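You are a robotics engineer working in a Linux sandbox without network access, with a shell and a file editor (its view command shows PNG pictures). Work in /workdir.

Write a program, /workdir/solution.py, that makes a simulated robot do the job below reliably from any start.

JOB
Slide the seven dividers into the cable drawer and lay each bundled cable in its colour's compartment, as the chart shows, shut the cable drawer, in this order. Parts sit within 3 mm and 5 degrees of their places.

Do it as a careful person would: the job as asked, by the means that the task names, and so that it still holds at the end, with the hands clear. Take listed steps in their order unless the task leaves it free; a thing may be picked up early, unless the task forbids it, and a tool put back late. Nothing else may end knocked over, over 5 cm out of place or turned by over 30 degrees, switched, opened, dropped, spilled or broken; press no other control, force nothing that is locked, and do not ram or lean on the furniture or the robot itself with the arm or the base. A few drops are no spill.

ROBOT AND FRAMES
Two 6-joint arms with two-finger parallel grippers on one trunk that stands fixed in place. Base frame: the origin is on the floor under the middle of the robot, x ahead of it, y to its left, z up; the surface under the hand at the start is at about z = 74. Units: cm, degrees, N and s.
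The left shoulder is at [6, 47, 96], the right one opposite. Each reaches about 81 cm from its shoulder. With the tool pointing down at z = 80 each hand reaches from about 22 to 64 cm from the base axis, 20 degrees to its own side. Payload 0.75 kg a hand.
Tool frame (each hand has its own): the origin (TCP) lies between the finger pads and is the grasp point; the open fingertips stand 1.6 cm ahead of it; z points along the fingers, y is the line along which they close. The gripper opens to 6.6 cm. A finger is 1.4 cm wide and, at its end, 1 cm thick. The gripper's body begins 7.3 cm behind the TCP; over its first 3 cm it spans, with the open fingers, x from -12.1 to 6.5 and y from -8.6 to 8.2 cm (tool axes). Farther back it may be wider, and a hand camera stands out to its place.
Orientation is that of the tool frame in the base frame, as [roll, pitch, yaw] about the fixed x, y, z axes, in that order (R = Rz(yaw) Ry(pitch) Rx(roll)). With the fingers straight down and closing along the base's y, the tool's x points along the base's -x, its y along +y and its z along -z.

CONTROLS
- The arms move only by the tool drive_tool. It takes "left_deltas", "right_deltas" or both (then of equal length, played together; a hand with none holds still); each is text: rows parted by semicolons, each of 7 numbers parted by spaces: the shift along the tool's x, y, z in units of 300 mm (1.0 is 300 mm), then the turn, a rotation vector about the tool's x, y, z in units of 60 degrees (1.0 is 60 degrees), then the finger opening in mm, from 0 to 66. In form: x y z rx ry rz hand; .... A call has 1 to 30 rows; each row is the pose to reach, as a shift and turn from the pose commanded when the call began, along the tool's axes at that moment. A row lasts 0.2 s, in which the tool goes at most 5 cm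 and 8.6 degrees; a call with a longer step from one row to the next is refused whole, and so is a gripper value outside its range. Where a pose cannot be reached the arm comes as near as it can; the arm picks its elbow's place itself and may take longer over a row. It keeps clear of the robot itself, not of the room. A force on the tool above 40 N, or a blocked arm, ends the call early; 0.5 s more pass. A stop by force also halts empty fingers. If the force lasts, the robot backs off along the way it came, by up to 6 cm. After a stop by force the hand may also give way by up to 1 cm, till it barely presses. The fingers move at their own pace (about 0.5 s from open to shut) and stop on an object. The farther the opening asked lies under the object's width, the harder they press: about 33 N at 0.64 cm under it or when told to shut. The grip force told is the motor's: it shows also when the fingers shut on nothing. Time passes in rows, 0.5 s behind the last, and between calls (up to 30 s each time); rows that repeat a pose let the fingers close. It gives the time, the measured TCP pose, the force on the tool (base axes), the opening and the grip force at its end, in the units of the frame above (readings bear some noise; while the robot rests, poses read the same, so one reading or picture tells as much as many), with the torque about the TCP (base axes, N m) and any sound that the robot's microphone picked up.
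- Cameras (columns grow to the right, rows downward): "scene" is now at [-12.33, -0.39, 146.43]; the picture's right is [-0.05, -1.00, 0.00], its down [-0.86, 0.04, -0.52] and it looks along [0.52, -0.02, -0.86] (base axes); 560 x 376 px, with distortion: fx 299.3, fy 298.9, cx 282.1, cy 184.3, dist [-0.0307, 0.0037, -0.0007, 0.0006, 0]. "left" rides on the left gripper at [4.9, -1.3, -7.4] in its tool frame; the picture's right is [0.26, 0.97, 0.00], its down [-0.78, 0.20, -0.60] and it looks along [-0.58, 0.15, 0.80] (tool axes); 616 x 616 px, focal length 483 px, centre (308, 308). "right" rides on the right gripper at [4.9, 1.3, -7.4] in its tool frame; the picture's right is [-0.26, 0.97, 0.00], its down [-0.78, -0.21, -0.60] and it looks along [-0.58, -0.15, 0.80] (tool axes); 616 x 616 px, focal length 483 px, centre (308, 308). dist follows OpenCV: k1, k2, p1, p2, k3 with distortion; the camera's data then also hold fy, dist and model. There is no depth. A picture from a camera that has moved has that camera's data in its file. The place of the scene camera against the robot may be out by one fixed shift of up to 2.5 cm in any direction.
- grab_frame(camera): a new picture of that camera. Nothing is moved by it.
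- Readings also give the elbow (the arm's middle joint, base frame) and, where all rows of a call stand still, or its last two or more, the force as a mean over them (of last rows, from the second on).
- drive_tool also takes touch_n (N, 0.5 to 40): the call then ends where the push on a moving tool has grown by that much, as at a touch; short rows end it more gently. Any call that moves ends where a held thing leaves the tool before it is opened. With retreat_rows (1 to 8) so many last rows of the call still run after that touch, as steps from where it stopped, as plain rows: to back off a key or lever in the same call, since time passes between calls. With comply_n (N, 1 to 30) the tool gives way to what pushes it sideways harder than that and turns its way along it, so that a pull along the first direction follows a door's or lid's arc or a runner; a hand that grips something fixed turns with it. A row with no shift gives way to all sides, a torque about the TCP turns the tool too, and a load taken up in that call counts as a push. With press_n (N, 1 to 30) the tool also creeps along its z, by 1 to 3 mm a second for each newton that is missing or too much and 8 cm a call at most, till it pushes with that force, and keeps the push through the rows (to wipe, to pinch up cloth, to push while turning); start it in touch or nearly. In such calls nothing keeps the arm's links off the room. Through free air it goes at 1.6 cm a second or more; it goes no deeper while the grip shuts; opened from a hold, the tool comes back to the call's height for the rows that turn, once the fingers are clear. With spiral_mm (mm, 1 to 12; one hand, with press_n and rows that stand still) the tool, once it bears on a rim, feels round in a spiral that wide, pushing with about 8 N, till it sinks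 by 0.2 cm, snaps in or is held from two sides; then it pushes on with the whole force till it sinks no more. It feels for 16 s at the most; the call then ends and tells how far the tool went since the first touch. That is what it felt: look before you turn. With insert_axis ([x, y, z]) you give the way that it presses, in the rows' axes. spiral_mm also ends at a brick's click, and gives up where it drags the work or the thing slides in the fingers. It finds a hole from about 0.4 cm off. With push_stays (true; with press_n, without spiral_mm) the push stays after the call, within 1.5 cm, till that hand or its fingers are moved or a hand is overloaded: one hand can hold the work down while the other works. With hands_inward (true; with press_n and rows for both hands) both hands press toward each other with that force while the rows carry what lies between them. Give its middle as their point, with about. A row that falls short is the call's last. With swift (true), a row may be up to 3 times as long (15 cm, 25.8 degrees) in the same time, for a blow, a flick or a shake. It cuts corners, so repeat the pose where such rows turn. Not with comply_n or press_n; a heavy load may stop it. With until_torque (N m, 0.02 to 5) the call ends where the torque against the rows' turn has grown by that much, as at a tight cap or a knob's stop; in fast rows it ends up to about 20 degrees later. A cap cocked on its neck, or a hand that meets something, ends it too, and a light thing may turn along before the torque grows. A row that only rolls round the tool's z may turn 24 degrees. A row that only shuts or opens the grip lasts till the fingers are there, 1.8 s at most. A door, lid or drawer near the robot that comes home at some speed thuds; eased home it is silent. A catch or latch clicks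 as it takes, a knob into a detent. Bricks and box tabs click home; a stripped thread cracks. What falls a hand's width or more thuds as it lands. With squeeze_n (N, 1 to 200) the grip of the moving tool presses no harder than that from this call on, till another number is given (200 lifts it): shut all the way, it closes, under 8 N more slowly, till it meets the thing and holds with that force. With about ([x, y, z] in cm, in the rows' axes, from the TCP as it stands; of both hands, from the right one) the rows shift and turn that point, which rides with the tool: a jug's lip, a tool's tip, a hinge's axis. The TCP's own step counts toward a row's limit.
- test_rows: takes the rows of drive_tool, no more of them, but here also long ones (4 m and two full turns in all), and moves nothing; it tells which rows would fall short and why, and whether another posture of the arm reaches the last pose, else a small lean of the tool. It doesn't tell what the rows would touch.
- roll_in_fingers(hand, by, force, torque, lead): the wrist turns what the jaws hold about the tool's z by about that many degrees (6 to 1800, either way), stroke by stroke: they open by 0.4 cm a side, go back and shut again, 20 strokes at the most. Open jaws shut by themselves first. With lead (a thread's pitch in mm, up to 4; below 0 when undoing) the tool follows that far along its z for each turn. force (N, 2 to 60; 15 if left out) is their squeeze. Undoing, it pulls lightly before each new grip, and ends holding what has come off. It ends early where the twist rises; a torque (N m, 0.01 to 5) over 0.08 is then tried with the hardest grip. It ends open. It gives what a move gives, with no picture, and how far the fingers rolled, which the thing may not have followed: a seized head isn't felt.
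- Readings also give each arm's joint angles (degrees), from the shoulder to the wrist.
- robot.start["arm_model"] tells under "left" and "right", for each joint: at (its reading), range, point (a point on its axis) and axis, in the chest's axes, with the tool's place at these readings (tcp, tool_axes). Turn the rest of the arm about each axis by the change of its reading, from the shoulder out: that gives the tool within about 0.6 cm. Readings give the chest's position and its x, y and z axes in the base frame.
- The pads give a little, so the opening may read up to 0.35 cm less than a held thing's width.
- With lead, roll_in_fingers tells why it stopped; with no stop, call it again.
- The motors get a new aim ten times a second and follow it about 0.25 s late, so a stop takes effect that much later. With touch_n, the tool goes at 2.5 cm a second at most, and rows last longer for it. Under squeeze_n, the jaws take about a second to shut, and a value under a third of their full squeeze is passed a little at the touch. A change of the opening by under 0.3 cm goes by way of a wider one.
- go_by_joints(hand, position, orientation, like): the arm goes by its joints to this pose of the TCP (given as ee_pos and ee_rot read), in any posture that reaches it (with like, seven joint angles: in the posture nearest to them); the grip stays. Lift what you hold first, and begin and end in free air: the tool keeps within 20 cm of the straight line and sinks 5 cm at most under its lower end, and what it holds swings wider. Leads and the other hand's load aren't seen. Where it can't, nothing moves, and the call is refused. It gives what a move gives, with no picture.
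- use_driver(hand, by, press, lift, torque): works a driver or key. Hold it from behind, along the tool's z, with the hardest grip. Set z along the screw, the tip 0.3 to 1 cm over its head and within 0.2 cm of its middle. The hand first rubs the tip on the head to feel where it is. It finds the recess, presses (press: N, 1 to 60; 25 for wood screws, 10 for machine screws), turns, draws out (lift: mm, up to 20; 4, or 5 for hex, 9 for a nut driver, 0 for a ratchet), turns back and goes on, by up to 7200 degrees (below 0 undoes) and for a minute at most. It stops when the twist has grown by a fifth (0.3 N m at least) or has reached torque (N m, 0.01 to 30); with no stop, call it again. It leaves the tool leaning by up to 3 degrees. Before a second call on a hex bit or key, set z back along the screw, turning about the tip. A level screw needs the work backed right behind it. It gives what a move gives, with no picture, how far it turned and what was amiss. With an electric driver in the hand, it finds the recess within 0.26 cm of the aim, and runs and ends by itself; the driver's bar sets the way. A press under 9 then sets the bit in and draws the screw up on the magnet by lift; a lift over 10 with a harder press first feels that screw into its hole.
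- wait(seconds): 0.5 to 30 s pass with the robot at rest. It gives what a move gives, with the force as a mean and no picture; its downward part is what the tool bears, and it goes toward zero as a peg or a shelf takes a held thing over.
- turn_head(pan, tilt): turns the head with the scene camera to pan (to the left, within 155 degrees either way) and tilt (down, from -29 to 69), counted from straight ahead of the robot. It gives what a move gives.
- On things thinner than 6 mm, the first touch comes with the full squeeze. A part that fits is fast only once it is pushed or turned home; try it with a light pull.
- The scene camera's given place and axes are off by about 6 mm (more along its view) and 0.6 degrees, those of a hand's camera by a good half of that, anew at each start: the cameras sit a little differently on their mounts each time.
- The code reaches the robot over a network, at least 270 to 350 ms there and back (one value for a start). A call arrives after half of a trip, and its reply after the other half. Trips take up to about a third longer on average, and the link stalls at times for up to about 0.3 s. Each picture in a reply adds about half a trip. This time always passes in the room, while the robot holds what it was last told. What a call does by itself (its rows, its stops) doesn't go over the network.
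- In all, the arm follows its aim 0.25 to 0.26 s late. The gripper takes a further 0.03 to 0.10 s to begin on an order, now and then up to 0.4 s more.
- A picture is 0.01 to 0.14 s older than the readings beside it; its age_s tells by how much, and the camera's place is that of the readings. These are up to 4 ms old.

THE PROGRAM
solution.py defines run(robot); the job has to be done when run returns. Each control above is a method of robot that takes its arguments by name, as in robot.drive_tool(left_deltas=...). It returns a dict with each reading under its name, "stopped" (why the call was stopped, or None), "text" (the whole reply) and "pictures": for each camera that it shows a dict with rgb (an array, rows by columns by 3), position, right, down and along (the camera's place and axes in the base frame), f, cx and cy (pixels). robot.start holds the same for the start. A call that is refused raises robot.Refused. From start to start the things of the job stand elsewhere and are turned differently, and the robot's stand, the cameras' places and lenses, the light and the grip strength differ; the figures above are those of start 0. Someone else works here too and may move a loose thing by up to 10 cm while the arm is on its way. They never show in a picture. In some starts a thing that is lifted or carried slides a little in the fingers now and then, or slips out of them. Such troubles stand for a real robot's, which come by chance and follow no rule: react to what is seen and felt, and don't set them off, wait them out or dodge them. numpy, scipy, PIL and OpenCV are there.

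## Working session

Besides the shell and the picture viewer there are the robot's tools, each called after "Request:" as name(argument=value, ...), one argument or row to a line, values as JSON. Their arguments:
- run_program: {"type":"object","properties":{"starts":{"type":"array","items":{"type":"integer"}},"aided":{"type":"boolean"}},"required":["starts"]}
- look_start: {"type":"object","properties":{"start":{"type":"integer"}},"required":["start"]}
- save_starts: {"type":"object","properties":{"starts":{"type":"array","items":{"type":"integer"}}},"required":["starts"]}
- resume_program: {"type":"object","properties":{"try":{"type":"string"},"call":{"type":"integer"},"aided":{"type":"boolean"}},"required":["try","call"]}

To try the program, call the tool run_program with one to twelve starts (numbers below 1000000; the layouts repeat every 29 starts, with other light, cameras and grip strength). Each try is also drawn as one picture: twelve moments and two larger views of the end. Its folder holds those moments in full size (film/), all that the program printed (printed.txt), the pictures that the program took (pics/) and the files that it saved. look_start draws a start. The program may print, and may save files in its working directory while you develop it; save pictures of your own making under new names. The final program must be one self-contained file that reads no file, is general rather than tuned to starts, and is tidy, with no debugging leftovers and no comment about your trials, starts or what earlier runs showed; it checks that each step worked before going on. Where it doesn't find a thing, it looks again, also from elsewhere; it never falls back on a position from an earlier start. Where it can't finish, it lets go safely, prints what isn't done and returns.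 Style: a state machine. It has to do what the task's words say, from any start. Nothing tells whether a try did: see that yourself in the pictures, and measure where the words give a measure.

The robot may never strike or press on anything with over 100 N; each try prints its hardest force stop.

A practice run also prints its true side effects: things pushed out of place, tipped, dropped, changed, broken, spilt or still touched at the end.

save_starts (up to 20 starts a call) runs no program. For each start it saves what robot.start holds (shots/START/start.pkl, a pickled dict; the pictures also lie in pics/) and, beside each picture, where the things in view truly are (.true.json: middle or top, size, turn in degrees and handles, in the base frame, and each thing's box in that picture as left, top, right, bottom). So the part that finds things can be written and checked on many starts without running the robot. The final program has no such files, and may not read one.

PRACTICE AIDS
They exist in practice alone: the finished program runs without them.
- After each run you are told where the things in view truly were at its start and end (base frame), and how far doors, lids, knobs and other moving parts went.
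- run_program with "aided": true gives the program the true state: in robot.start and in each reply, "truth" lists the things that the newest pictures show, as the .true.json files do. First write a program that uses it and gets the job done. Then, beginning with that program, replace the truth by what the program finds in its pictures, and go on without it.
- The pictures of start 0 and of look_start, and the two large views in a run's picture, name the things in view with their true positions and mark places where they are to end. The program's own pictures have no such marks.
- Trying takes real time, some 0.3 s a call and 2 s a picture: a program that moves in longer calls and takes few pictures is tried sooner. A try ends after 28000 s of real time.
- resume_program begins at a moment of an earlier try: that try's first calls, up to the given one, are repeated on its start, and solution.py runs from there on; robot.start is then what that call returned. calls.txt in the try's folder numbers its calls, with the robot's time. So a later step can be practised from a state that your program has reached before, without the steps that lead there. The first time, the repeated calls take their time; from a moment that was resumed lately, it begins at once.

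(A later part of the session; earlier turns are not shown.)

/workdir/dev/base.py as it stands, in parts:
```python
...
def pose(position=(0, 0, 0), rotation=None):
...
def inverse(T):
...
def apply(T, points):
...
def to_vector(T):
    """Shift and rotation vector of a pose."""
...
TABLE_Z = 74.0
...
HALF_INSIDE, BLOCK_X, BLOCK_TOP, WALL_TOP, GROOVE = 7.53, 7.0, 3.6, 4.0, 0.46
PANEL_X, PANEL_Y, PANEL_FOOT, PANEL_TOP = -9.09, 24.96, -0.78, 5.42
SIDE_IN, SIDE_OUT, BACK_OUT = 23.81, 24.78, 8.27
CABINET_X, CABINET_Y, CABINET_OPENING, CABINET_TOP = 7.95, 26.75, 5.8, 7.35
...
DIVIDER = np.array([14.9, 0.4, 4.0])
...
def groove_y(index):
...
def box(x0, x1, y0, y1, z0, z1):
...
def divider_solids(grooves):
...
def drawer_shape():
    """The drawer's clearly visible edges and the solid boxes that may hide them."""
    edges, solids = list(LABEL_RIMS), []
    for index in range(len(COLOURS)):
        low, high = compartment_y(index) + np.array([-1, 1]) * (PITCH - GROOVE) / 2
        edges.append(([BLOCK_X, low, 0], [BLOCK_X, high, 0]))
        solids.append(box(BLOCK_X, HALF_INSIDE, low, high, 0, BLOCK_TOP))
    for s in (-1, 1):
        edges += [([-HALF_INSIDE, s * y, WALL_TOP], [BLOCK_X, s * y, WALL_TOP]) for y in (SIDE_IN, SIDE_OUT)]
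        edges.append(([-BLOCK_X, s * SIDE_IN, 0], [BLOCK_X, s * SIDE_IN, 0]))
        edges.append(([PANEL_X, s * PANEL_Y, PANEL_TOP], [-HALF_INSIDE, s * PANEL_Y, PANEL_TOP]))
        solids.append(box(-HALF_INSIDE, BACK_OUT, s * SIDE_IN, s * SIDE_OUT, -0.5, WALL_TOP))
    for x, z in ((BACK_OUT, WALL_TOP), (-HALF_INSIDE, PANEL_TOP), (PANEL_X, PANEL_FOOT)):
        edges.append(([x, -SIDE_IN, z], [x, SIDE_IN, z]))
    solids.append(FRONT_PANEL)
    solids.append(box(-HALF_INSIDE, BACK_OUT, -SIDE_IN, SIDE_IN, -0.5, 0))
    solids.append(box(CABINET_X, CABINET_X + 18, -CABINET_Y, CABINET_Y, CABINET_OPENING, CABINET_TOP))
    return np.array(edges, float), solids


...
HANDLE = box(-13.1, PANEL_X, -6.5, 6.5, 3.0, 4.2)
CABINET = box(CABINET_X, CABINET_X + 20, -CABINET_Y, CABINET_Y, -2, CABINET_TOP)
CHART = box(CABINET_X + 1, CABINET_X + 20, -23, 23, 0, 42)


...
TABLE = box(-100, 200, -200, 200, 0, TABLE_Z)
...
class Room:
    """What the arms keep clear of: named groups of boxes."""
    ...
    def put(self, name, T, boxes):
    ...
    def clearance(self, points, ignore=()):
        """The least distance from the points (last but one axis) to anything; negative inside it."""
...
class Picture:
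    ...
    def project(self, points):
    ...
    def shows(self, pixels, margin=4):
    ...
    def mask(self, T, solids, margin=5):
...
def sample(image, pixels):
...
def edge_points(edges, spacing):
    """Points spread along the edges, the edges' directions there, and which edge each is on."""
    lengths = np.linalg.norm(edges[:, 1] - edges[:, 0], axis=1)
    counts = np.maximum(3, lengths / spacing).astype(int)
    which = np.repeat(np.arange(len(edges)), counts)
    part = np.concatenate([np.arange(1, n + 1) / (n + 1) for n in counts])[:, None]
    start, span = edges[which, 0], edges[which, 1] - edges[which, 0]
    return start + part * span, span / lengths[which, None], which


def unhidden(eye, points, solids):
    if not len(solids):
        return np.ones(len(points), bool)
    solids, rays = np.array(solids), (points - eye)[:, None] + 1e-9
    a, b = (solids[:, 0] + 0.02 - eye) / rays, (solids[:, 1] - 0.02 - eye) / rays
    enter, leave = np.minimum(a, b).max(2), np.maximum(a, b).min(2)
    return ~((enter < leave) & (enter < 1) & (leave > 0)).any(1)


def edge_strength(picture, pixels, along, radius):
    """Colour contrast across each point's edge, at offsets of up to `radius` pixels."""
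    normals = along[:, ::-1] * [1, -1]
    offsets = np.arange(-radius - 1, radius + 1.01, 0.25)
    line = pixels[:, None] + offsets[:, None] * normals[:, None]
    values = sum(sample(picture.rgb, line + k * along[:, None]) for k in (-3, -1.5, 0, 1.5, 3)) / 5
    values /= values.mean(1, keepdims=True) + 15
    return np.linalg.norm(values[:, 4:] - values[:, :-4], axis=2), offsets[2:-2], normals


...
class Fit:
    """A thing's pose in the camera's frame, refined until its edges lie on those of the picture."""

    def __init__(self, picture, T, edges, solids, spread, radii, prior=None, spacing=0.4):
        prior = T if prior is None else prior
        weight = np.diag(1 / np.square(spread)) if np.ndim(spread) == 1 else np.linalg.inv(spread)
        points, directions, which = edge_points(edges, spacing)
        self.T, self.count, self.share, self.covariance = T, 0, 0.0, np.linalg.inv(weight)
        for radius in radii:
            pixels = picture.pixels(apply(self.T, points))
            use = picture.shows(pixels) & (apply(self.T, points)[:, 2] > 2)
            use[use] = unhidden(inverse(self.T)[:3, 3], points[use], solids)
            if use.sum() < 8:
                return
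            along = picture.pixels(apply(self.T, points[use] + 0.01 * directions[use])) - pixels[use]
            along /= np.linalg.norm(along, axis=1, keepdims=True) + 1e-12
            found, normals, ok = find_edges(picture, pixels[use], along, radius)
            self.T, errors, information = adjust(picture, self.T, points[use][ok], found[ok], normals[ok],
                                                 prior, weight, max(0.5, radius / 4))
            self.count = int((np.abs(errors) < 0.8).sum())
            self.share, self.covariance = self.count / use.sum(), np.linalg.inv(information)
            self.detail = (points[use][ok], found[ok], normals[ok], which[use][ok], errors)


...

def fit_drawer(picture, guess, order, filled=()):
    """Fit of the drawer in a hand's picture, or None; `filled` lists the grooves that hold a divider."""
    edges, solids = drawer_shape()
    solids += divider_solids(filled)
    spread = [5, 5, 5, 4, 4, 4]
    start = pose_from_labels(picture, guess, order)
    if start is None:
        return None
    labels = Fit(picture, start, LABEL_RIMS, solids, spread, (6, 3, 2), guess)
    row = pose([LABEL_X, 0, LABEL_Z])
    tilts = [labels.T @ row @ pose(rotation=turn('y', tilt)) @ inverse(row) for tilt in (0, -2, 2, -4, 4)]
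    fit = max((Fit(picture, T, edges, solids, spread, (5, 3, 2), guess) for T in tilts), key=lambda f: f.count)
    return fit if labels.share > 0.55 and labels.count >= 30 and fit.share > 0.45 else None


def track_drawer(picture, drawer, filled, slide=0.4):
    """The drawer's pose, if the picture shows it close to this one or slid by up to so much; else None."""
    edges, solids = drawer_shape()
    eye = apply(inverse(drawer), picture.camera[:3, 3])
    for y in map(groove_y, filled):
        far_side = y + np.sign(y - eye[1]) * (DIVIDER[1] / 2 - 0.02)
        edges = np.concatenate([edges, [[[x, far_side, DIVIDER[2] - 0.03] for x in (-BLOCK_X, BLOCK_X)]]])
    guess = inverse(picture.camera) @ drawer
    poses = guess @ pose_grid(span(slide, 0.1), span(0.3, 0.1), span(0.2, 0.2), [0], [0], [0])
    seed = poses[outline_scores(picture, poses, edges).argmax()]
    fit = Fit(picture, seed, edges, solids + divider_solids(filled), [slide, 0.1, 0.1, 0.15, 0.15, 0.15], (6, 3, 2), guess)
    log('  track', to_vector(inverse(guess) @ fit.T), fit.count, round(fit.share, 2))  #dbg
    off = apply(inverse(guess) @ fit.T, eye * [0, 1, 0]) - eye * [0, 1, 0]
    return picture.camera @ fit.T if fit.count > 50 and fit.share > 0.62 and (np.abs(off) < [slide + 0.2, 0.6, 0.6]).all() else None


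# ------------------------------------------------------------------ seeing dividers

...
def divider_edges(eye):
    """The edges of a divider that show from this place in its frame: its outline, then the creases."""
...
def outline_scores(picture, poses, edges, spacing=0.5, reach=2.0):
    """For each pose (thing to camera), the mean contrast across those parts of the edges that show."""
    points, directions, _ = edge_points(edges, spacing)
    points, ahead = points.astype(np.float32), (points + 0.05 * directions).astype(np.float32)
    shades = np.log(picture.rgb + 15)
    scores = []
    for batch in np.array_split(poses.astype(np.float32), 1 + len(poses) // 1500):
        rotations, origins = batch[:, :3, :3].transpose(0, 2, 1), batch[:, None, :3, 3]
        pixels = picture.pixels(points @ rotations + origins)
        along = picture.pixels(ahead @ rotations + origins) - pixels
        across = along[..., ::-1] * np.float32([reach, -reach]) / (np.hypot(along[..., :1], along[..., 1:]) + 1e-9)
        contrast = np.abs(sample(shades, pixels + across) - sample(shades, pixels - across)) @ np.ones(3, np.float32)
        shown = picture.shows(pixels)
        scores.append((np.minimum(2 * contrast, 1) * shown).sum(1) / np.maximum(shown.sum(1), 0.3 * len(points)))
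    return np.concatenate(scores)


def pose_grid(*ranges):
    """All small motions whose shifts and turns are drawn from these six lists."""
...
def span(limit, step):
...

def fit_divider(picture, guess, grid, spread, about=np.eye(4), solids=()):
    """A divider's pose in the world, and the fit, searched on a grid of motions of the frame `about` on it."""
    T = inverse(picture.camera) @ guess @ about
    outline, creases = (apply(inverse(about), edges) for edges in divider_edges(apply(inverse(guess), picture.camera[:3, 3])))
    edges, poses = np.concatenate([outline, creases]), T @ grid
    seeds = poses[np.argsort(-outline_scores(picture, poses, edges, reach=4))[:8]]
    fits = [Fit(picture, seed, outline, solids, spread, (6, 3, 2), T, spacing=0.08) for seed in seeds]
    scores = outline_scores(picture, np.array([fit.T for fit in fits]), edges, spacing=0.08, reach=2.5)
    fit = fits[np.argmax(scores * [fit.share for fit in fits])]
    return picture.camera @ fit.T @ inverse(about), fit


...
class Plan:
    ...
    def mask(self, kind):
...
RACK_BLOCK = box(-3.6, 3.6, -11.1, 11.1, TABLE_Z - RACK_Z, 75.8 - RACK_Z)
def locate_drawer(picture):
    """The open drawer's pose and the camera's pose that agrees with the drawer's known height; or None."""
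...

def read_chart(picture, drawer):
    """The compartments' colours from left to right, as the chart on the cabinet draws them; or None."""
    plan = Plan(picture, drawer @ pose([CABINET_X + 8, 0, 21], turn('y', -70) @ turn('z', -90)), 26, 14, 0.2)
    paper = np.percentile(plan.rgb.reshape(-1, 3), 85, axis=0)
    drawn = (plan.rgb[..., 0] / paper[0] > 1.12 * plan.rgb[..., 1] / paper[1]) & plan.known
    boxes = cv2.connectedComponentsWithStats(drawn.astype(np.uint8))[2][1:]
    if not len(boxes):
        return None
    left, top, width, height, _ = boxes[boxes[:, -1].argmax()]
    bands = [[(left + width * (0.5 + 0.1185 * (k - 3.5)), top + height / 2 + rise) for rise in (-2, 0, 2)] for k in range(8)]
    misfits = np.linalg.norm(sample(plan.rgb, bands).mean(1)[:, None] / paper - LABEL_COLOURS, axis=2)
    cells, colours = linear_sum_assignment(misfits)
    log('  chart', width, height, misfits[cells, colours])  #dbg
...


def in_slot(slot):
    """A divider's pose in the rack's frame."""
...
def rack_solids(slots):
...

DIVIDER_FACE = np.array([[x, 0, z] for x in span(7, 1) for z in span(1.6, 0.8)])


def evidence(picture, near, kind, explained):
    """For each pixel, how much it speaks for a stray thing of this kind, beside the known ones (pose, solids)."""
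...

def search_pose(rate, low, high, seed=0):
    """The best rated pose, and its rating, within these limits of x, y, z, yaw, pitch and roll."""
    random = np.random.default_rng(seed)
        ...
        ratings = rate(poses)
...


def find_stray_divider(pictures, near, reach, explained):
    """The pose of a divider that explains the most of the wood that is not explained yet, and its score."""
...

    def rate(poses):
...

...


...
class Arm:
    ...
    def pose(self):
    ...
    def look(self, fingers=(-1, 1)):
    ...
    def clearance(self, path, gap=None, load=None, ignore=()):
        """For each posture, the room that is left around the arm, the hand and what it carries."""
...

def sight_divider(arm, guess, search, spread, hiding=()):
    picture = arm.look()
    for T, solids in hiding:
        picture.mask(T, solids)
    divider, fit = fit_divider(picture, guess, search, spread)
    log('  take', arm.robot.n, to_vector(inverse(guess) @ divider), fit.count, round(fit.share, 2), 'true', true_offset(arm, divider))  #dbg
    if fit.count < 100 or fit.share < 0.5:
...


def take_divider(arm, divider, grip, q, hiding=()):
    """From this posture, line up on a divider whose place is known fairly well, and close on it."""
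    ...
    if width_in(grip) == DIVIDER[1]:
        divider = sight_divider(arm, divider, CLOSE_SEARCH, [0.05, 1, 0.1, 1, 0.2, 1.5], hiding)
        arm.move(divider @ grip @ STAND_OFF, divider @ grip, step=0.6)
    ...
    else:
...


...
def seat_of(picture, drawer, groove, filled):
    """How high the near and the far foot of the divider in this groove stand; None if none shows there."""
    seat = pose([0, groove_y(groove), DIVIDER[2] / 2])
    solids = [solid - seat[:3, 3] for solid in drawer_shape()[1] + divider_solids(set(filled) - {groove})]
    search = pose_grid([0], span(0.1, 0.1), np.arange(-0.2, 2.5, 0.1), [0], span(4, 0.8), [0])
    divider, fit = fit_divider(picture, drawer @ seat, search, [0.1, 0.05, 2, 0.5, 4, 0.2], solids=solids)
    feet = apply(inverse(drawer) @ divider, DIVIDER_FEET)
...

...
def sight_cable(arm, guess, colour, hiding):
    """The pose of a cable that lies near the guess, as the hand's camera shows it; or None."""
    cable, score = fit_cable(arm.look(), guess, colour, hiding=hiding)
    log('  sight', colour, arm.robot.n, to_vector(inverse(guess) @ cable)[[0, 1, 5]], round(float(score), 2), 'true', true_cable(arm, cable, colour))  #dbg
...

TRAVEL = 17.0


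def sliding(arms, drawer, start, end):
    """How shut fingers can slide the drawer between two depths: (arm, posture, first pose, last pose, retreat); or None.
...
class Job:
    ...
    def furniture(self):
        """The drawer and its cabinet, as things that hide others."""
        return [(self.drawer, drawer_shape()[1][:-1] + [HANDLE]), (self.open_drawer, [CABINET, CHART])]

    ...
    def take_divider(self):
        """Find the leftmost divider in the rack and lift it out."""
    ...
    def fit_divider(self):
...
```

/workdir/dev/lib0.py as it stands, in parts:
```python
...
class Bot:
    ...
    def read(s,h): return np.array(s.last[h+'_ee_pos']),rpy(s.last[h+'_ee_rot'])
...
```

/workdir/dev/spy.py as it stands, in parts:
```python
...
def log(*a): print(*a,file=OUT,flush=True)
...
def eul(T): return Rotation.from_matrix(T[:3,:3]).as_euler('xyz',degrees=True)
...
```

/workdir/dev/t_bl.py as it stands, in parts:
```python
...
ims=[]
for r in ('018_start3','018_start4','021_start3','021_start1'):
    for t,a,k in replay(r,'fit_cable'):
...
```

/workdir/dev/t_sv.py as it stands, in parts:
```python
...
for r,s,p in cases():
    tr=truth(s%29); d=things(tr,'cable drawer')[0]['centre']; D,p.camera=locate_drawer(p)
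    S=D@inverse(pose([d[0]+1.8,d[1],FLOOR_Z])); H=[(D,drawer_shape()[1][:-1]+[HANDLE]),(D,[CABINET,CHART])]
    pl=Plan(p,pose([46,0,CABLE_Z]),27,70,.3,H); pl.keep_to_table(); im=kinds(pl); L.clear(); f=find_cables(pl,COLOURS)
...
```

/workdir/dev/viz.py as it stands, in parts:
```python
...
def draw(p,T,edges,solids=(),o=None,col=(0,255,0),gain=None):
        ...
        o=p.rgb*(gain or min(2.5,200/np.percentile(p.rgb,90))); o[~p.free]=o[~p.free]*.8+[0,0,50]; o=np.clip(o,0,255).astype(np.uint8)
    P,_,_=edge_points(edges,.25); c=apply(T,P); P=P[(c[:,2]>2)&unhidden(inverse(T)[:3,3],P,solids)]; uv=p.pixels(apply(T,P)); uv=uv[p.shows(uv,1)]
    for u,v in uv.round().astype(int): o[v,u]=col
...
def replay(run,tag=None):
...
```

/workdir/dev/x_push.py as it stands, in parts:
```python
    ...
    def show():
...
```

View /workdir/dev/v.png

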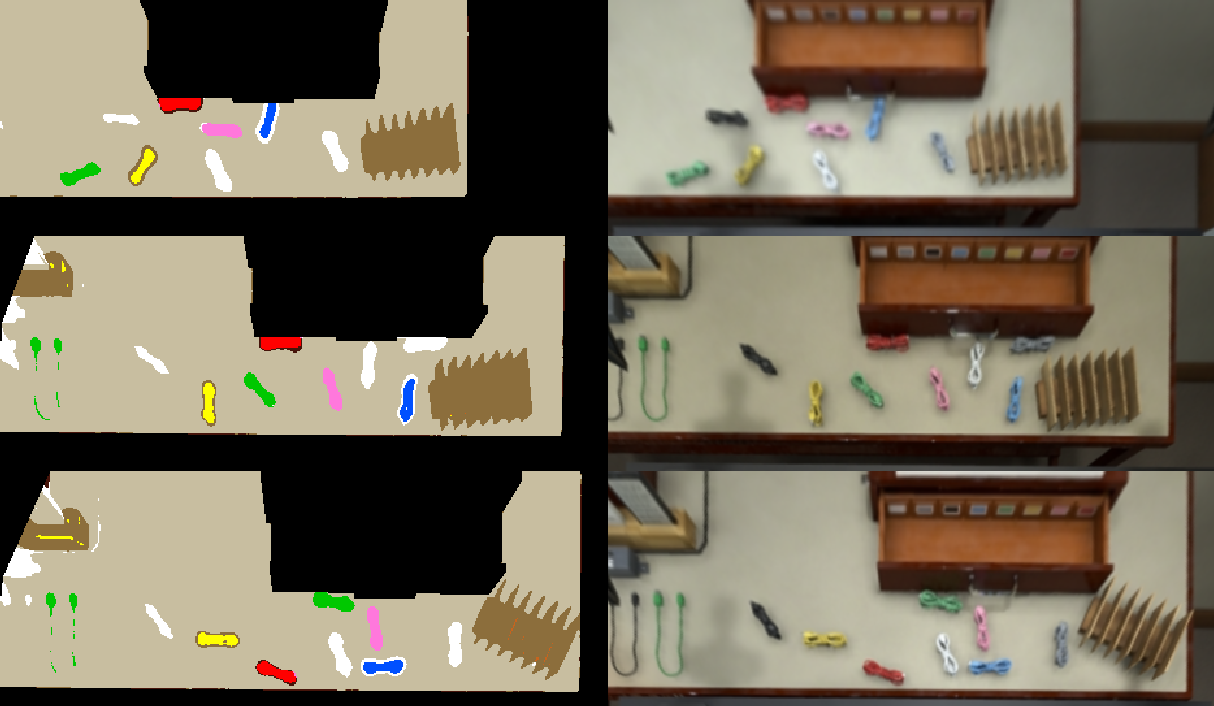

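```bash
cd /workdir && cat > dev/ed.py <<'E'
def sub(p,a,b):
    p='/workdir/src/'+p+'.py'; s=open(p).read(); assert s.count(a)>=1,(p,a); open(p,'w').write(s.replace(a,b))
def block(p,a,b,new):
    p='/workdir/src/'+p+'.py'; s=open(p).read(); i=s.index(a); j=len(s) if b is None else s.index(b,i); open(p,'w').write(s[:i]+new+s[j:])
E
python3 - <<'E'
import sys; sys.path.insert(0,'/workdir/dev')
from ed import *
# occlusion by groups of boxes in any frame
block('d_vision','def unhidden','def edge_strength','''def unhidden(eye, points, hiding):
    """Which points show from the eye, past these groups of boxes: (pose, boxes)."""
    shown = np.ones(len(points), bool)
    for T, solids in ((T, np.array(solids)) for T, solids in hiding if len(solids)):
        start = apply(inverse(T), eye)
        rays = (apply(inverse(T), points) - start)[:, None] + 1e-9
        a, b = (solids[:, 0] + 0.02 - start) / rays, (solids[:, 1] - 0.02 - start) / rays
        enter, leave = np.minimum(a, b).max(2), np.maximum(a, b).min(2)
        shown &= ~((enter < leave) & (enter < 1) & (leave > 0)).any(1)
    return shown


''')
sub('d_vision','''    """A thing's pose in the camera's frame, refined until its edges lie on those of the picture."""

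    def __init__(self, picture, T, edges, solids, spread,''','''    """A thing's pose in the camera's frame, refined until its edges lie on those of the picture.

    `hiding` lists groups of boxes, with their poses in the thing's frame, that may hide some of the edges."""

    def __init__(self, picture, T, edges, hiding, spread,''')
sub('d_vision','points[use], solids)','points[use], hiding)')
sub('d_vision',"            self.detail = (points[use][ok], found[ok], normals[ok], which[use][ok], errors)\n","")
sub('d_vision','points, directions, which = edge_points(edges, spacing)','points, directions = edge_points(edges, spacing)')
sub('d_vision','''    """Points spread along the edges, the edges' directions there, and which edge each is on."""''','''    """Points spread along the edges, and the edges' directions there."""''')
sub('d_vision','''    start, span = edges[which, 0], edges[which, 1] - edges[which, 0]
    return start + part * span, span / lengths[which, None], which''','''    start, along = edges[which, 0], edges[which, 1] - edges[which, 0]
    return start + part * along, along / lengths[which, None]''')
sub('f_divider','points, directions, _ = edge_points','points, directions = edge_points')
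sub('e_drawer','''def fit_drawer(picture, guess, order, filled=()):
    """Fit of the drawer in a hand's picture, or None; `filled` lists the grooves that hold a divider."""
    edges, solids = drawer_shape()
    solids += divider_solids(filled)
    spread = [5, 5, 5, 4, 4, 4]
''','''def fit_drawer(picture, guess, order):
    """Fit of the open drawer in a hand's picture, from a rough guess; or None."""
    edges, hiding, spread = DRAWER_EDGES, [(np.eye(4), DRAWER_SOLIDS + [CABINET])], [5, 5, 5, 4, 4, 4]
''')
sub('e_drawer','LABEL_RIMS, solids, spread','LABEL_RIMS, hiding, spread')
sub('e_drawer','Fit(picture, T, edges, solids, spread','Fit(picture, T, edges, hiding, spread')
block('e_drawer','def track_drawer',None,'''def track_drawer(picture, drawer, filled, slide=0.4):
    """The drawer's pose, if the picture shows it close to this one or slid by up to so much; else None."""
    edges, eye = DRAWER_EDGES, apply(inverse(drawer), picture.camera[:3, 3])
    for y in map(groove_y, filled):
        far_side = y + np.sign(y - eye[1]) * (DIVIDER[1] / 2 - 0.02)
        edges = np.concatenate([edges, [[[x, far_side, DIVIDER[2] - 0.03] for x in (-BLOCK_X, BLOCK_X)]]])
    guess = inverse(picture.camera) @ drawer
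    poses = guess @ pose_grid(span(slide, 0.1), span(0.3, 0.1), span(0.2, 0.2), [0], [0], [0])
    seed = poses[outline_scores(picture, poses, edges).argmax()]
    hiding = [(np.eye(4), DRAWER_SOLIDS + divider_solids(filled)), (inverse(seed) @ guess, [CABINET_ROOF])]
    fit = Fit(picture, seed, edges, hiding, [slide, 0.1, 0.1, 0.15, 0.15, 0.15], (6, 3, 2), guess)
    log('  track', to_vector(inverse(guess) @ fit.T), fit.count, round(fit.share, 2))  #dbg
    off = apply(inverse(guess) @ fit.T, eye * [0, 1, 0]) - eye * [0, 1, 0]
    return picture.camera @ fit.T if fit.count > 50 and fit.share > 0.62 and (np.abs(off) < [slide + 0.2, 0.6, 0.6]).all() else None


''')
sub('e_drawer','DRAWER_SOLIDS + [CABINET])','DRAWER_SOLIDS + [CABINET_ROOF])')
sub('c_shapes',"    solids.append(box(CABINET_X, CABINET_X + 18, -CABINET_Y, CABINET_Y, CABINET_OPENING, CABINET_TOP))\n","")
sub('c_shapes',"CHART = box(CABINET_X + 1, CABINET_X + 20, -23, 23, 0, 42)\n","CABINET_ROOF = box(CABINET_X, CABINET_X + 20, -CABINET_Y, CABINET_Y, CABINET_OPENING, CABINET_TOP)\nCHART = box(CABINET_X + 1, CABINET_X + 20, -23, 23, 0, 42)\nDRAWER_EDGES, DRAWER_SOLIDS = drawer_shape()\nTRAVEL = 17.0\n")
sub('i_cables',"TRAVEL = 17.0\n\n\n","")
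sub('f_divider','about=np.eye(4), solids=()):','about=np.eye(4), hiding=()):')
sub('f_divider','''    fits = [Fit(picture, seed, outline, solids, spread''','''    hiding = [(inverse(guess @ about) @ frame, solids) for frame, solids in hiding]
    fits = [Fit(picture, seed, outline, hiding, spread''')
sub('h_dividers','''    seat = pose([0, groove_y(groove), DIVIDER[2] / 2])
    solids = [solid - seat[:3, 3] for solid in drawer_shape()[1] + divider_solids(set(filled) - {groove})]
''','''    seat = pose([0, groove_y(groove), DIVIDER[2] / 2])
    hiding = [(drawer, DRAWER_SOLIDS + divider_solids(set(filled) - {groove}))]
''')
sub('h_dividers','solids=solids)','hiding=hiding)')
sub('h_dividers','''def sight_divider(arm, guess, search, spread, hiding=()):
    picture = arm.look()
    for T, solids in hiding:
        picture.mask(T, solids)
    divider, fit = fit_divider(picture, guess, search, spread)
''','''def sight_divider(arm, guess, search, spread):
    divider, fit = fit_divider(arm.look(), guess, search, spread)
''')
sub('h_dividers','def take_divider(arm, divider, grip, q, hiding=()):','def take_divider(arm, divider, grip, q):')
sub('h_dividers','0.2, 1.5], hiding)','0.2, 1.5])')
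sub('j_job','drawer_shape()[1][:-1] + [HANDLE]','DRAWER_SOLIDS + [HANDLE]')

# how far the drawer is in, from the head
sub('f_zz_scene','def read_chart','''def depth_of(picture, open_drawer):
    """How far the drawer is pushed in, from where the head's picture shows its front."""
    edges = np.array([([x, -SIDE_IN, z], [x, SIDE_IN, z]) for x, z in ((PANEL_X, PANEL_FOOT), (-HALF_INSIDE, PANEL_TOP))] +
                     [([PANEL_X, y, PANEL_FOOT], [PANEL_X, y, PANEL_TOP]) for y in (-PANEL_Y, PANEL_Y)])
    depths = np.arange(-1, TRAVEL + 1, 0.1)
    scores = outline_scores(picture, inverse(picture.camera) @ open_drawer @ pose_grid(depths, *[[0]] * 5), edges, reach=1.0)
    log('  depth', depths[scores.argmax()], scores.max(), np.sort(scores[np.abs(depths - depths[scores.argmax()]) > 1.5])[-1])  #dbg
    return depths[scores > scores.max() - 0.02].mean()


def read_chart''')

block('f_zzz_stray','def search_pose',None,'''def search_pose(rate, tried, spreads):
    """The best rated pose that evolves from these rows of x, y, z, yaw, pitch and roll, and its row."""
    random = np.random.default_rng(0)
    for spread in spreads:
        poses = np.tile(np.eye(4, dtype=np.float32), (len(tried), 1, 1))
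        poses[:, :3, :3], poses[:, :3, 3] = Rotation.from_euler('ZYX', tried[:, 3:], degrees=True).as_matrix(), tried[:, :3]
        best = np.argsort(-rate(poses))[:int(20 + 200 * spread)]
        parents = tried[random.choice(best, 3000)]
        tried = np.r_[tried[best], parents + spread * random.normal(0, [1, 1, 0.8, 7, 5, 14], parents.shape)]
    return poses[best[0]].astype(float), tried[0]


def scattered(near, reach, highest, seed):
    low, high = np.r_[near[:2] - reach, TABLE_Z + 0.2, 0, -20, 0], np.r_[near[:2] + reach, highest, 180, 20, 180]
    return np.random.default_rng(seed).uniform(low, high, (20000, 6))


def refine_divider(pictures, T, known):
    """A divider's pose fitted to the edges in several pictures, and the share of its outline that they show."""
    for radii in ((9, 6), (5, 3), (3, 2)):
        spread, fits = np.diag(np.square([1, 1, 1, 10, 4, 4])), []
        for picture in pictures:
            outline = divider_edges(apply(inverse(T), picture.camera[:3, 3]))[0]
            hiding = [(inverse(T) @ frame, solids) for frame, solids in known]
            fits.append(Fit(picture, inverse(picture.camera) @ T, outline, hiding, spread, radii, spacing=0.1))
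            T, spread = picture.camera @ fits[-1].T, fits[-1].covariance + np.diag(np.square([0.1] * 3 + [0.3] * 3))
    return T, np.mean([fit.share * min(1, fit.count / 120) for fit in fits])


def find_stray_divider(pictures, near, reach, known, likely=()):
    """The pose of a divider near this point, beside the known things, and how well it shows."""
    views = [(picture, evidence(picture, near, 'wood', known)) for picture in pictures]
    rim = np.array([(DIVIDER_RIM[k - 1], DIVIDER_RIM[k]) for k in range(4)])
    room = Room()
    room.put('table', np.eye(4), [TABLE])
    for k, (T, solids) in enumerate(known):
        room.put(k, T, [solid for solid in solids if solid is not RACK_BLOCK])

    def by_colour(poses):
        points = np.float32(DIVIDER_FACE) @ poses[:, :3, :3].transpose(0, 2, 1) + poses[:, None, :3, 3]
        rating = -0.3 * np.maximum(0, TABLE_Z + 0.1 - points[..., 2].min(1)) - 0.1 * np.maximum(0, poses[:, 2, 3] - TABLE_Z - 8)
        for picture, worth in views:
            rays = poses[:, :3, 3] - picture.camera[:3, 3]
            facing = np.abs((rays * poses[:, :3, 1]).sum(1)) / np.linalg.norm(rays, axis=1)
            rating += (facing + 0.1) * sample(worth, picture.project(points)).mean(1) / len(views)
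        return rating

    def by_edges_too(poses):
        contrasts = [outline_scores(picture, inverse(picture.camera) @ poses, rim, 0.8, 5) for picture in pictures]
        return by_colour(poses) + 0.5 * np.mean(contrasts, axis=0)

    guesses = list(likely)
    for seed in range(3):
        rough = search_pose(by_colour, scattered(near, reach, TABLE_Z + 7, seed), (1, 1, 0.8, 0.6, 0.4, 0.3, 0.2))
        guesses += [rough[0], search_pose(by_edges_too, rough[1][None], (1, 0.6, 0.4, 0.3, 0.2, 0.1, 0))[0]]
    found = [refine_divider(pictures, guess, known) for guess in guesses]
    for (T, share), g in zip(found, guesses):  #dbg
        log('     guess', g[:3, 3], eul(g), '->', T[:3, 3], eul(T), round(share, 2), by_colour(np.float32([T])), room.clearance(apply(T, DIVIDER_FACE)))  #dbg
    plausible = [(T, share) for T, share in found
                 if by_colour(np.float32([T]))[0] > -0.03 and room.clearance(apply(T, DIVIDER_FACE)) > -0.1]
    return max(plausible, key=lambda pair: pair[1], default=(None, 0))


''')
sub('f_zzz_stray',"for z in span(1.6, 0.8)])\n","for z in span(1.6, 0.8)])\nDIVIDER_RIM = np.array([[1, 0, 1], [1, 0, -1], [-1, 0, -1], [-1, 0, 1]]) * DIVIDER / 2\n")
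E
sh dev/mk.sh; cat dev/mk.sh; sed -i 's/P,_,_=edge_points/P,_=edge_points/; s/unhidden(inverse(T)\[:3,3\],P,solids)/unhidden(inverse(T)[:3,3],P,[(np.eye(4),solids)])/' dev/viz.py; sed -i 's/drawer_shape()\[1\]\[:-1\]/DRAWER_SOLIDS/' dev/t_sv.py
cat > dev/t_st.py <<'E'
import sys,time; sys.path.insert(0,'/workdir/dev')
from viz import *
base.eul=lambda T: Rotation.from_matrix(T[:3,:3]).as_euler('xyz',degrees=True).round()
base.log=print
n=0
for t,a,k in replay('021_start17','find_stray_divider'):
    pics,near,reach,known=a
    if len(pics)<2: continue
    n+=1
    if n>3: break
    t0=time.time(); R=known[0][0]; known=[(R,rack_solids(range(1,7))),(known[1][0],DRAWER_SOLIDS+[HANDLE,CABINET,CHART])]
    T,s=find_stray_divider(pics,near,reach,known,[R@in_slot(0)]); print(near,None if T is None else to_vector(inverse(R@in_slot(0))@T),s,time.time()-t0)
for r in ('021_start5','021_start3'):
  D=None
  for i,(t,a,k) in enumerate(replay(r,'scene')):
    if D is None: D,a[0].camera=locate_drawer(a[0])
    if i<6: print(depth_of(a[0],D))
E
python3 dev/t_st.py
```

```text
#!/bin/sh
cd /workdir && cat src/*.py > dev/base.py
     guess [ 40.67 -32.38  76.6 ] [  0.   0. -26.] -> [ 40.34 -31.7   73.81] [  5.  -1. -27.] 0.57 [-0.66] -1.8879123667347244
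     guess [ 36.63 -32.78  77.44] [157.  16. 113.] -> [ 36.84 -33.32  76.84] [156.  13. 111.] 0.19 [-0.08] -0.1638842831549452
     guess [ 37.06 -34.52  78.86] [147.  28. 105.] -> [ 36.69 -34.52  79.08] [149.  35. 104.] 0.16 [-0.08] -0.18525479932847322
     guess [ 40.21 -31.47  77.43] [151.   2. 153.] -> [ 40.21 -31.61  76.61] [156.  -1. 155.] 0.52 [-0.03] 1.0655960828060245
     guess [ 39.98 -31.94  76.5 ] [-177.    2.  154.] -> [ 40.09 -31.96  76.03] [175.   1. 154.] 0.97 [-0.03] 0.35907718568655866
     guess [ 37.49 -32.68  76.19] [158.   4. 122.] -> [ 37.15 -32.65  75.41] [155.   9. 118.] 0.05 [-0.39] -1.170031662622975
     guess [ 36.74 -32.06  76.07] [154.  -0. 120.] -> [ 36.8  -32.16  75.78] [148.   4. 119.] 0.05 [-0.06] -0.16000386247062526
[ 36.33 -40.83  76.6 ] None 0 11.954020261764526
     guess [ 40.4  -32.48  76.6 ] [  0.   0. -26.] -> [ 40.4  -32.48  76.6 ] [  0.   0. -26.] 0.0 [-0.16] 1.0
     guess [39.28 -7.43 79.41] [168.  22.  12.] -> [39.28 -7.43 79.41] [168.  22.  12.] 0.0 [-0.01] -0.5744258403778475
     guess [43.16 -2.85 79.71] [168.  31.  30.] -> [42.43 -2.81 79.65] [144.  27.  20.] 0.02 [-0.07] -0.763305268560869
     guess [38.51 -7.28 80.41] [168.  -2.  23.] -> [39.41 -6.84 79.07] [179.   2.  20.] 0.02 [-0.04] -0.378748547576953
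     guess [41.91 -4.3  79.39] [159.  -0.  42.] -> [41.57 -4.05 78.35] [150.  -2.  37.] 0.05 [-0.07] -0.6915587574141342
     guess [40.41 -3.75 81.14] [164.   6.  52.] -> [40.14 -4.3  81.14] [174.   2.  56.] 0.01 [-0.05] -0.5208512196946389
     guess [44.28 -4.22 79.5 ] [156.  15.  51.] -> [42.47 -5.26 79.54] [152.  12.  46.] 0.09 [-0.04] -0.7241520803253878
[55.04  5.37 77.8 ] None 0 10.909628868103027
     guess [ 40.33 -32.24  76.6 ] [  0.   0. -26.] -> [ 40.78 -31.79  75.11] [  7.  -0. -25.] 0.25 [-0.24] -0.5322091603930375
     guess [ 41.63 -34.    77.37] [150. -15. 177.] -> [ 43.34 -34.12  77.12] [ 147.   -3. -176.] 0.12 [-0.08] -0.1455125378528761
     guess [ 39.98 -32.13  76.89] [-179.   -1.  155.] -> [ 40.77 -31.79  75.14] [172.   1. 155.] 0.22 [-0.24] -0.5170983774530669
     guess [ 36.9  -32.11  76.3 ] [162.   4. 120.] -> [ 36.69 -32.38  76.62] [160.  21. 116.] 0.13 [-0.44] -1.3317010119530863
     guess [ 36.47 -31.36  75.87] [156.   2. 118.] -> [ 37.1  -31.99  74.87] [146.  -9. 124.] 0.07 [-0.52] -1.5058224205017154
     guess [ 36.84 -32.95  77.4 ] [155.  13. 117.] -> [ 36.83 -32.32  76.13] [153.   5. 118.] 0.07 [-0.02] -0.19892808339909696
     guess [ 37.04 -34.65  78.94] [149.  27. 106.] -> [ 36.49 -34.34  79.55] [149.  41. 103.] 0.14 [-0.08] -0.16424716587110932
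[ 36.43 -40.69  76.6 ] None 0 12.21675729751587
  drawer 0.64363724 [59.8   7.18 76.17] 1524 0.9454094292803971
  depth 16.999999999999996 0.9893788132712106 0.9890461859301986
10.711764705882349
  depth 6.199999999999998 0.9636368796090099 0.9239126187618648
5.749999999999998
  depth 6.199999999999998 0.9222825665340245 0.8799672349591121
6.249999999999999
  depth 4.899999999999999 0.9583604759145006 0.9371594580534462
5.149999999999998
  depth 6.599999999999998 0.9618071083710572 0.9616984429760514
5.639999999999999
  depth 4.699999999999998 0.9824880439544392 0.9496546950295707
4.649999999999999
  drawer 0.55970657 [58.06  9.04 75.02] 1550 0.9615384615384616
  depth 0.2999999999999998 0.9812557184807608 0.9801175839433046
6.237499999999999
```

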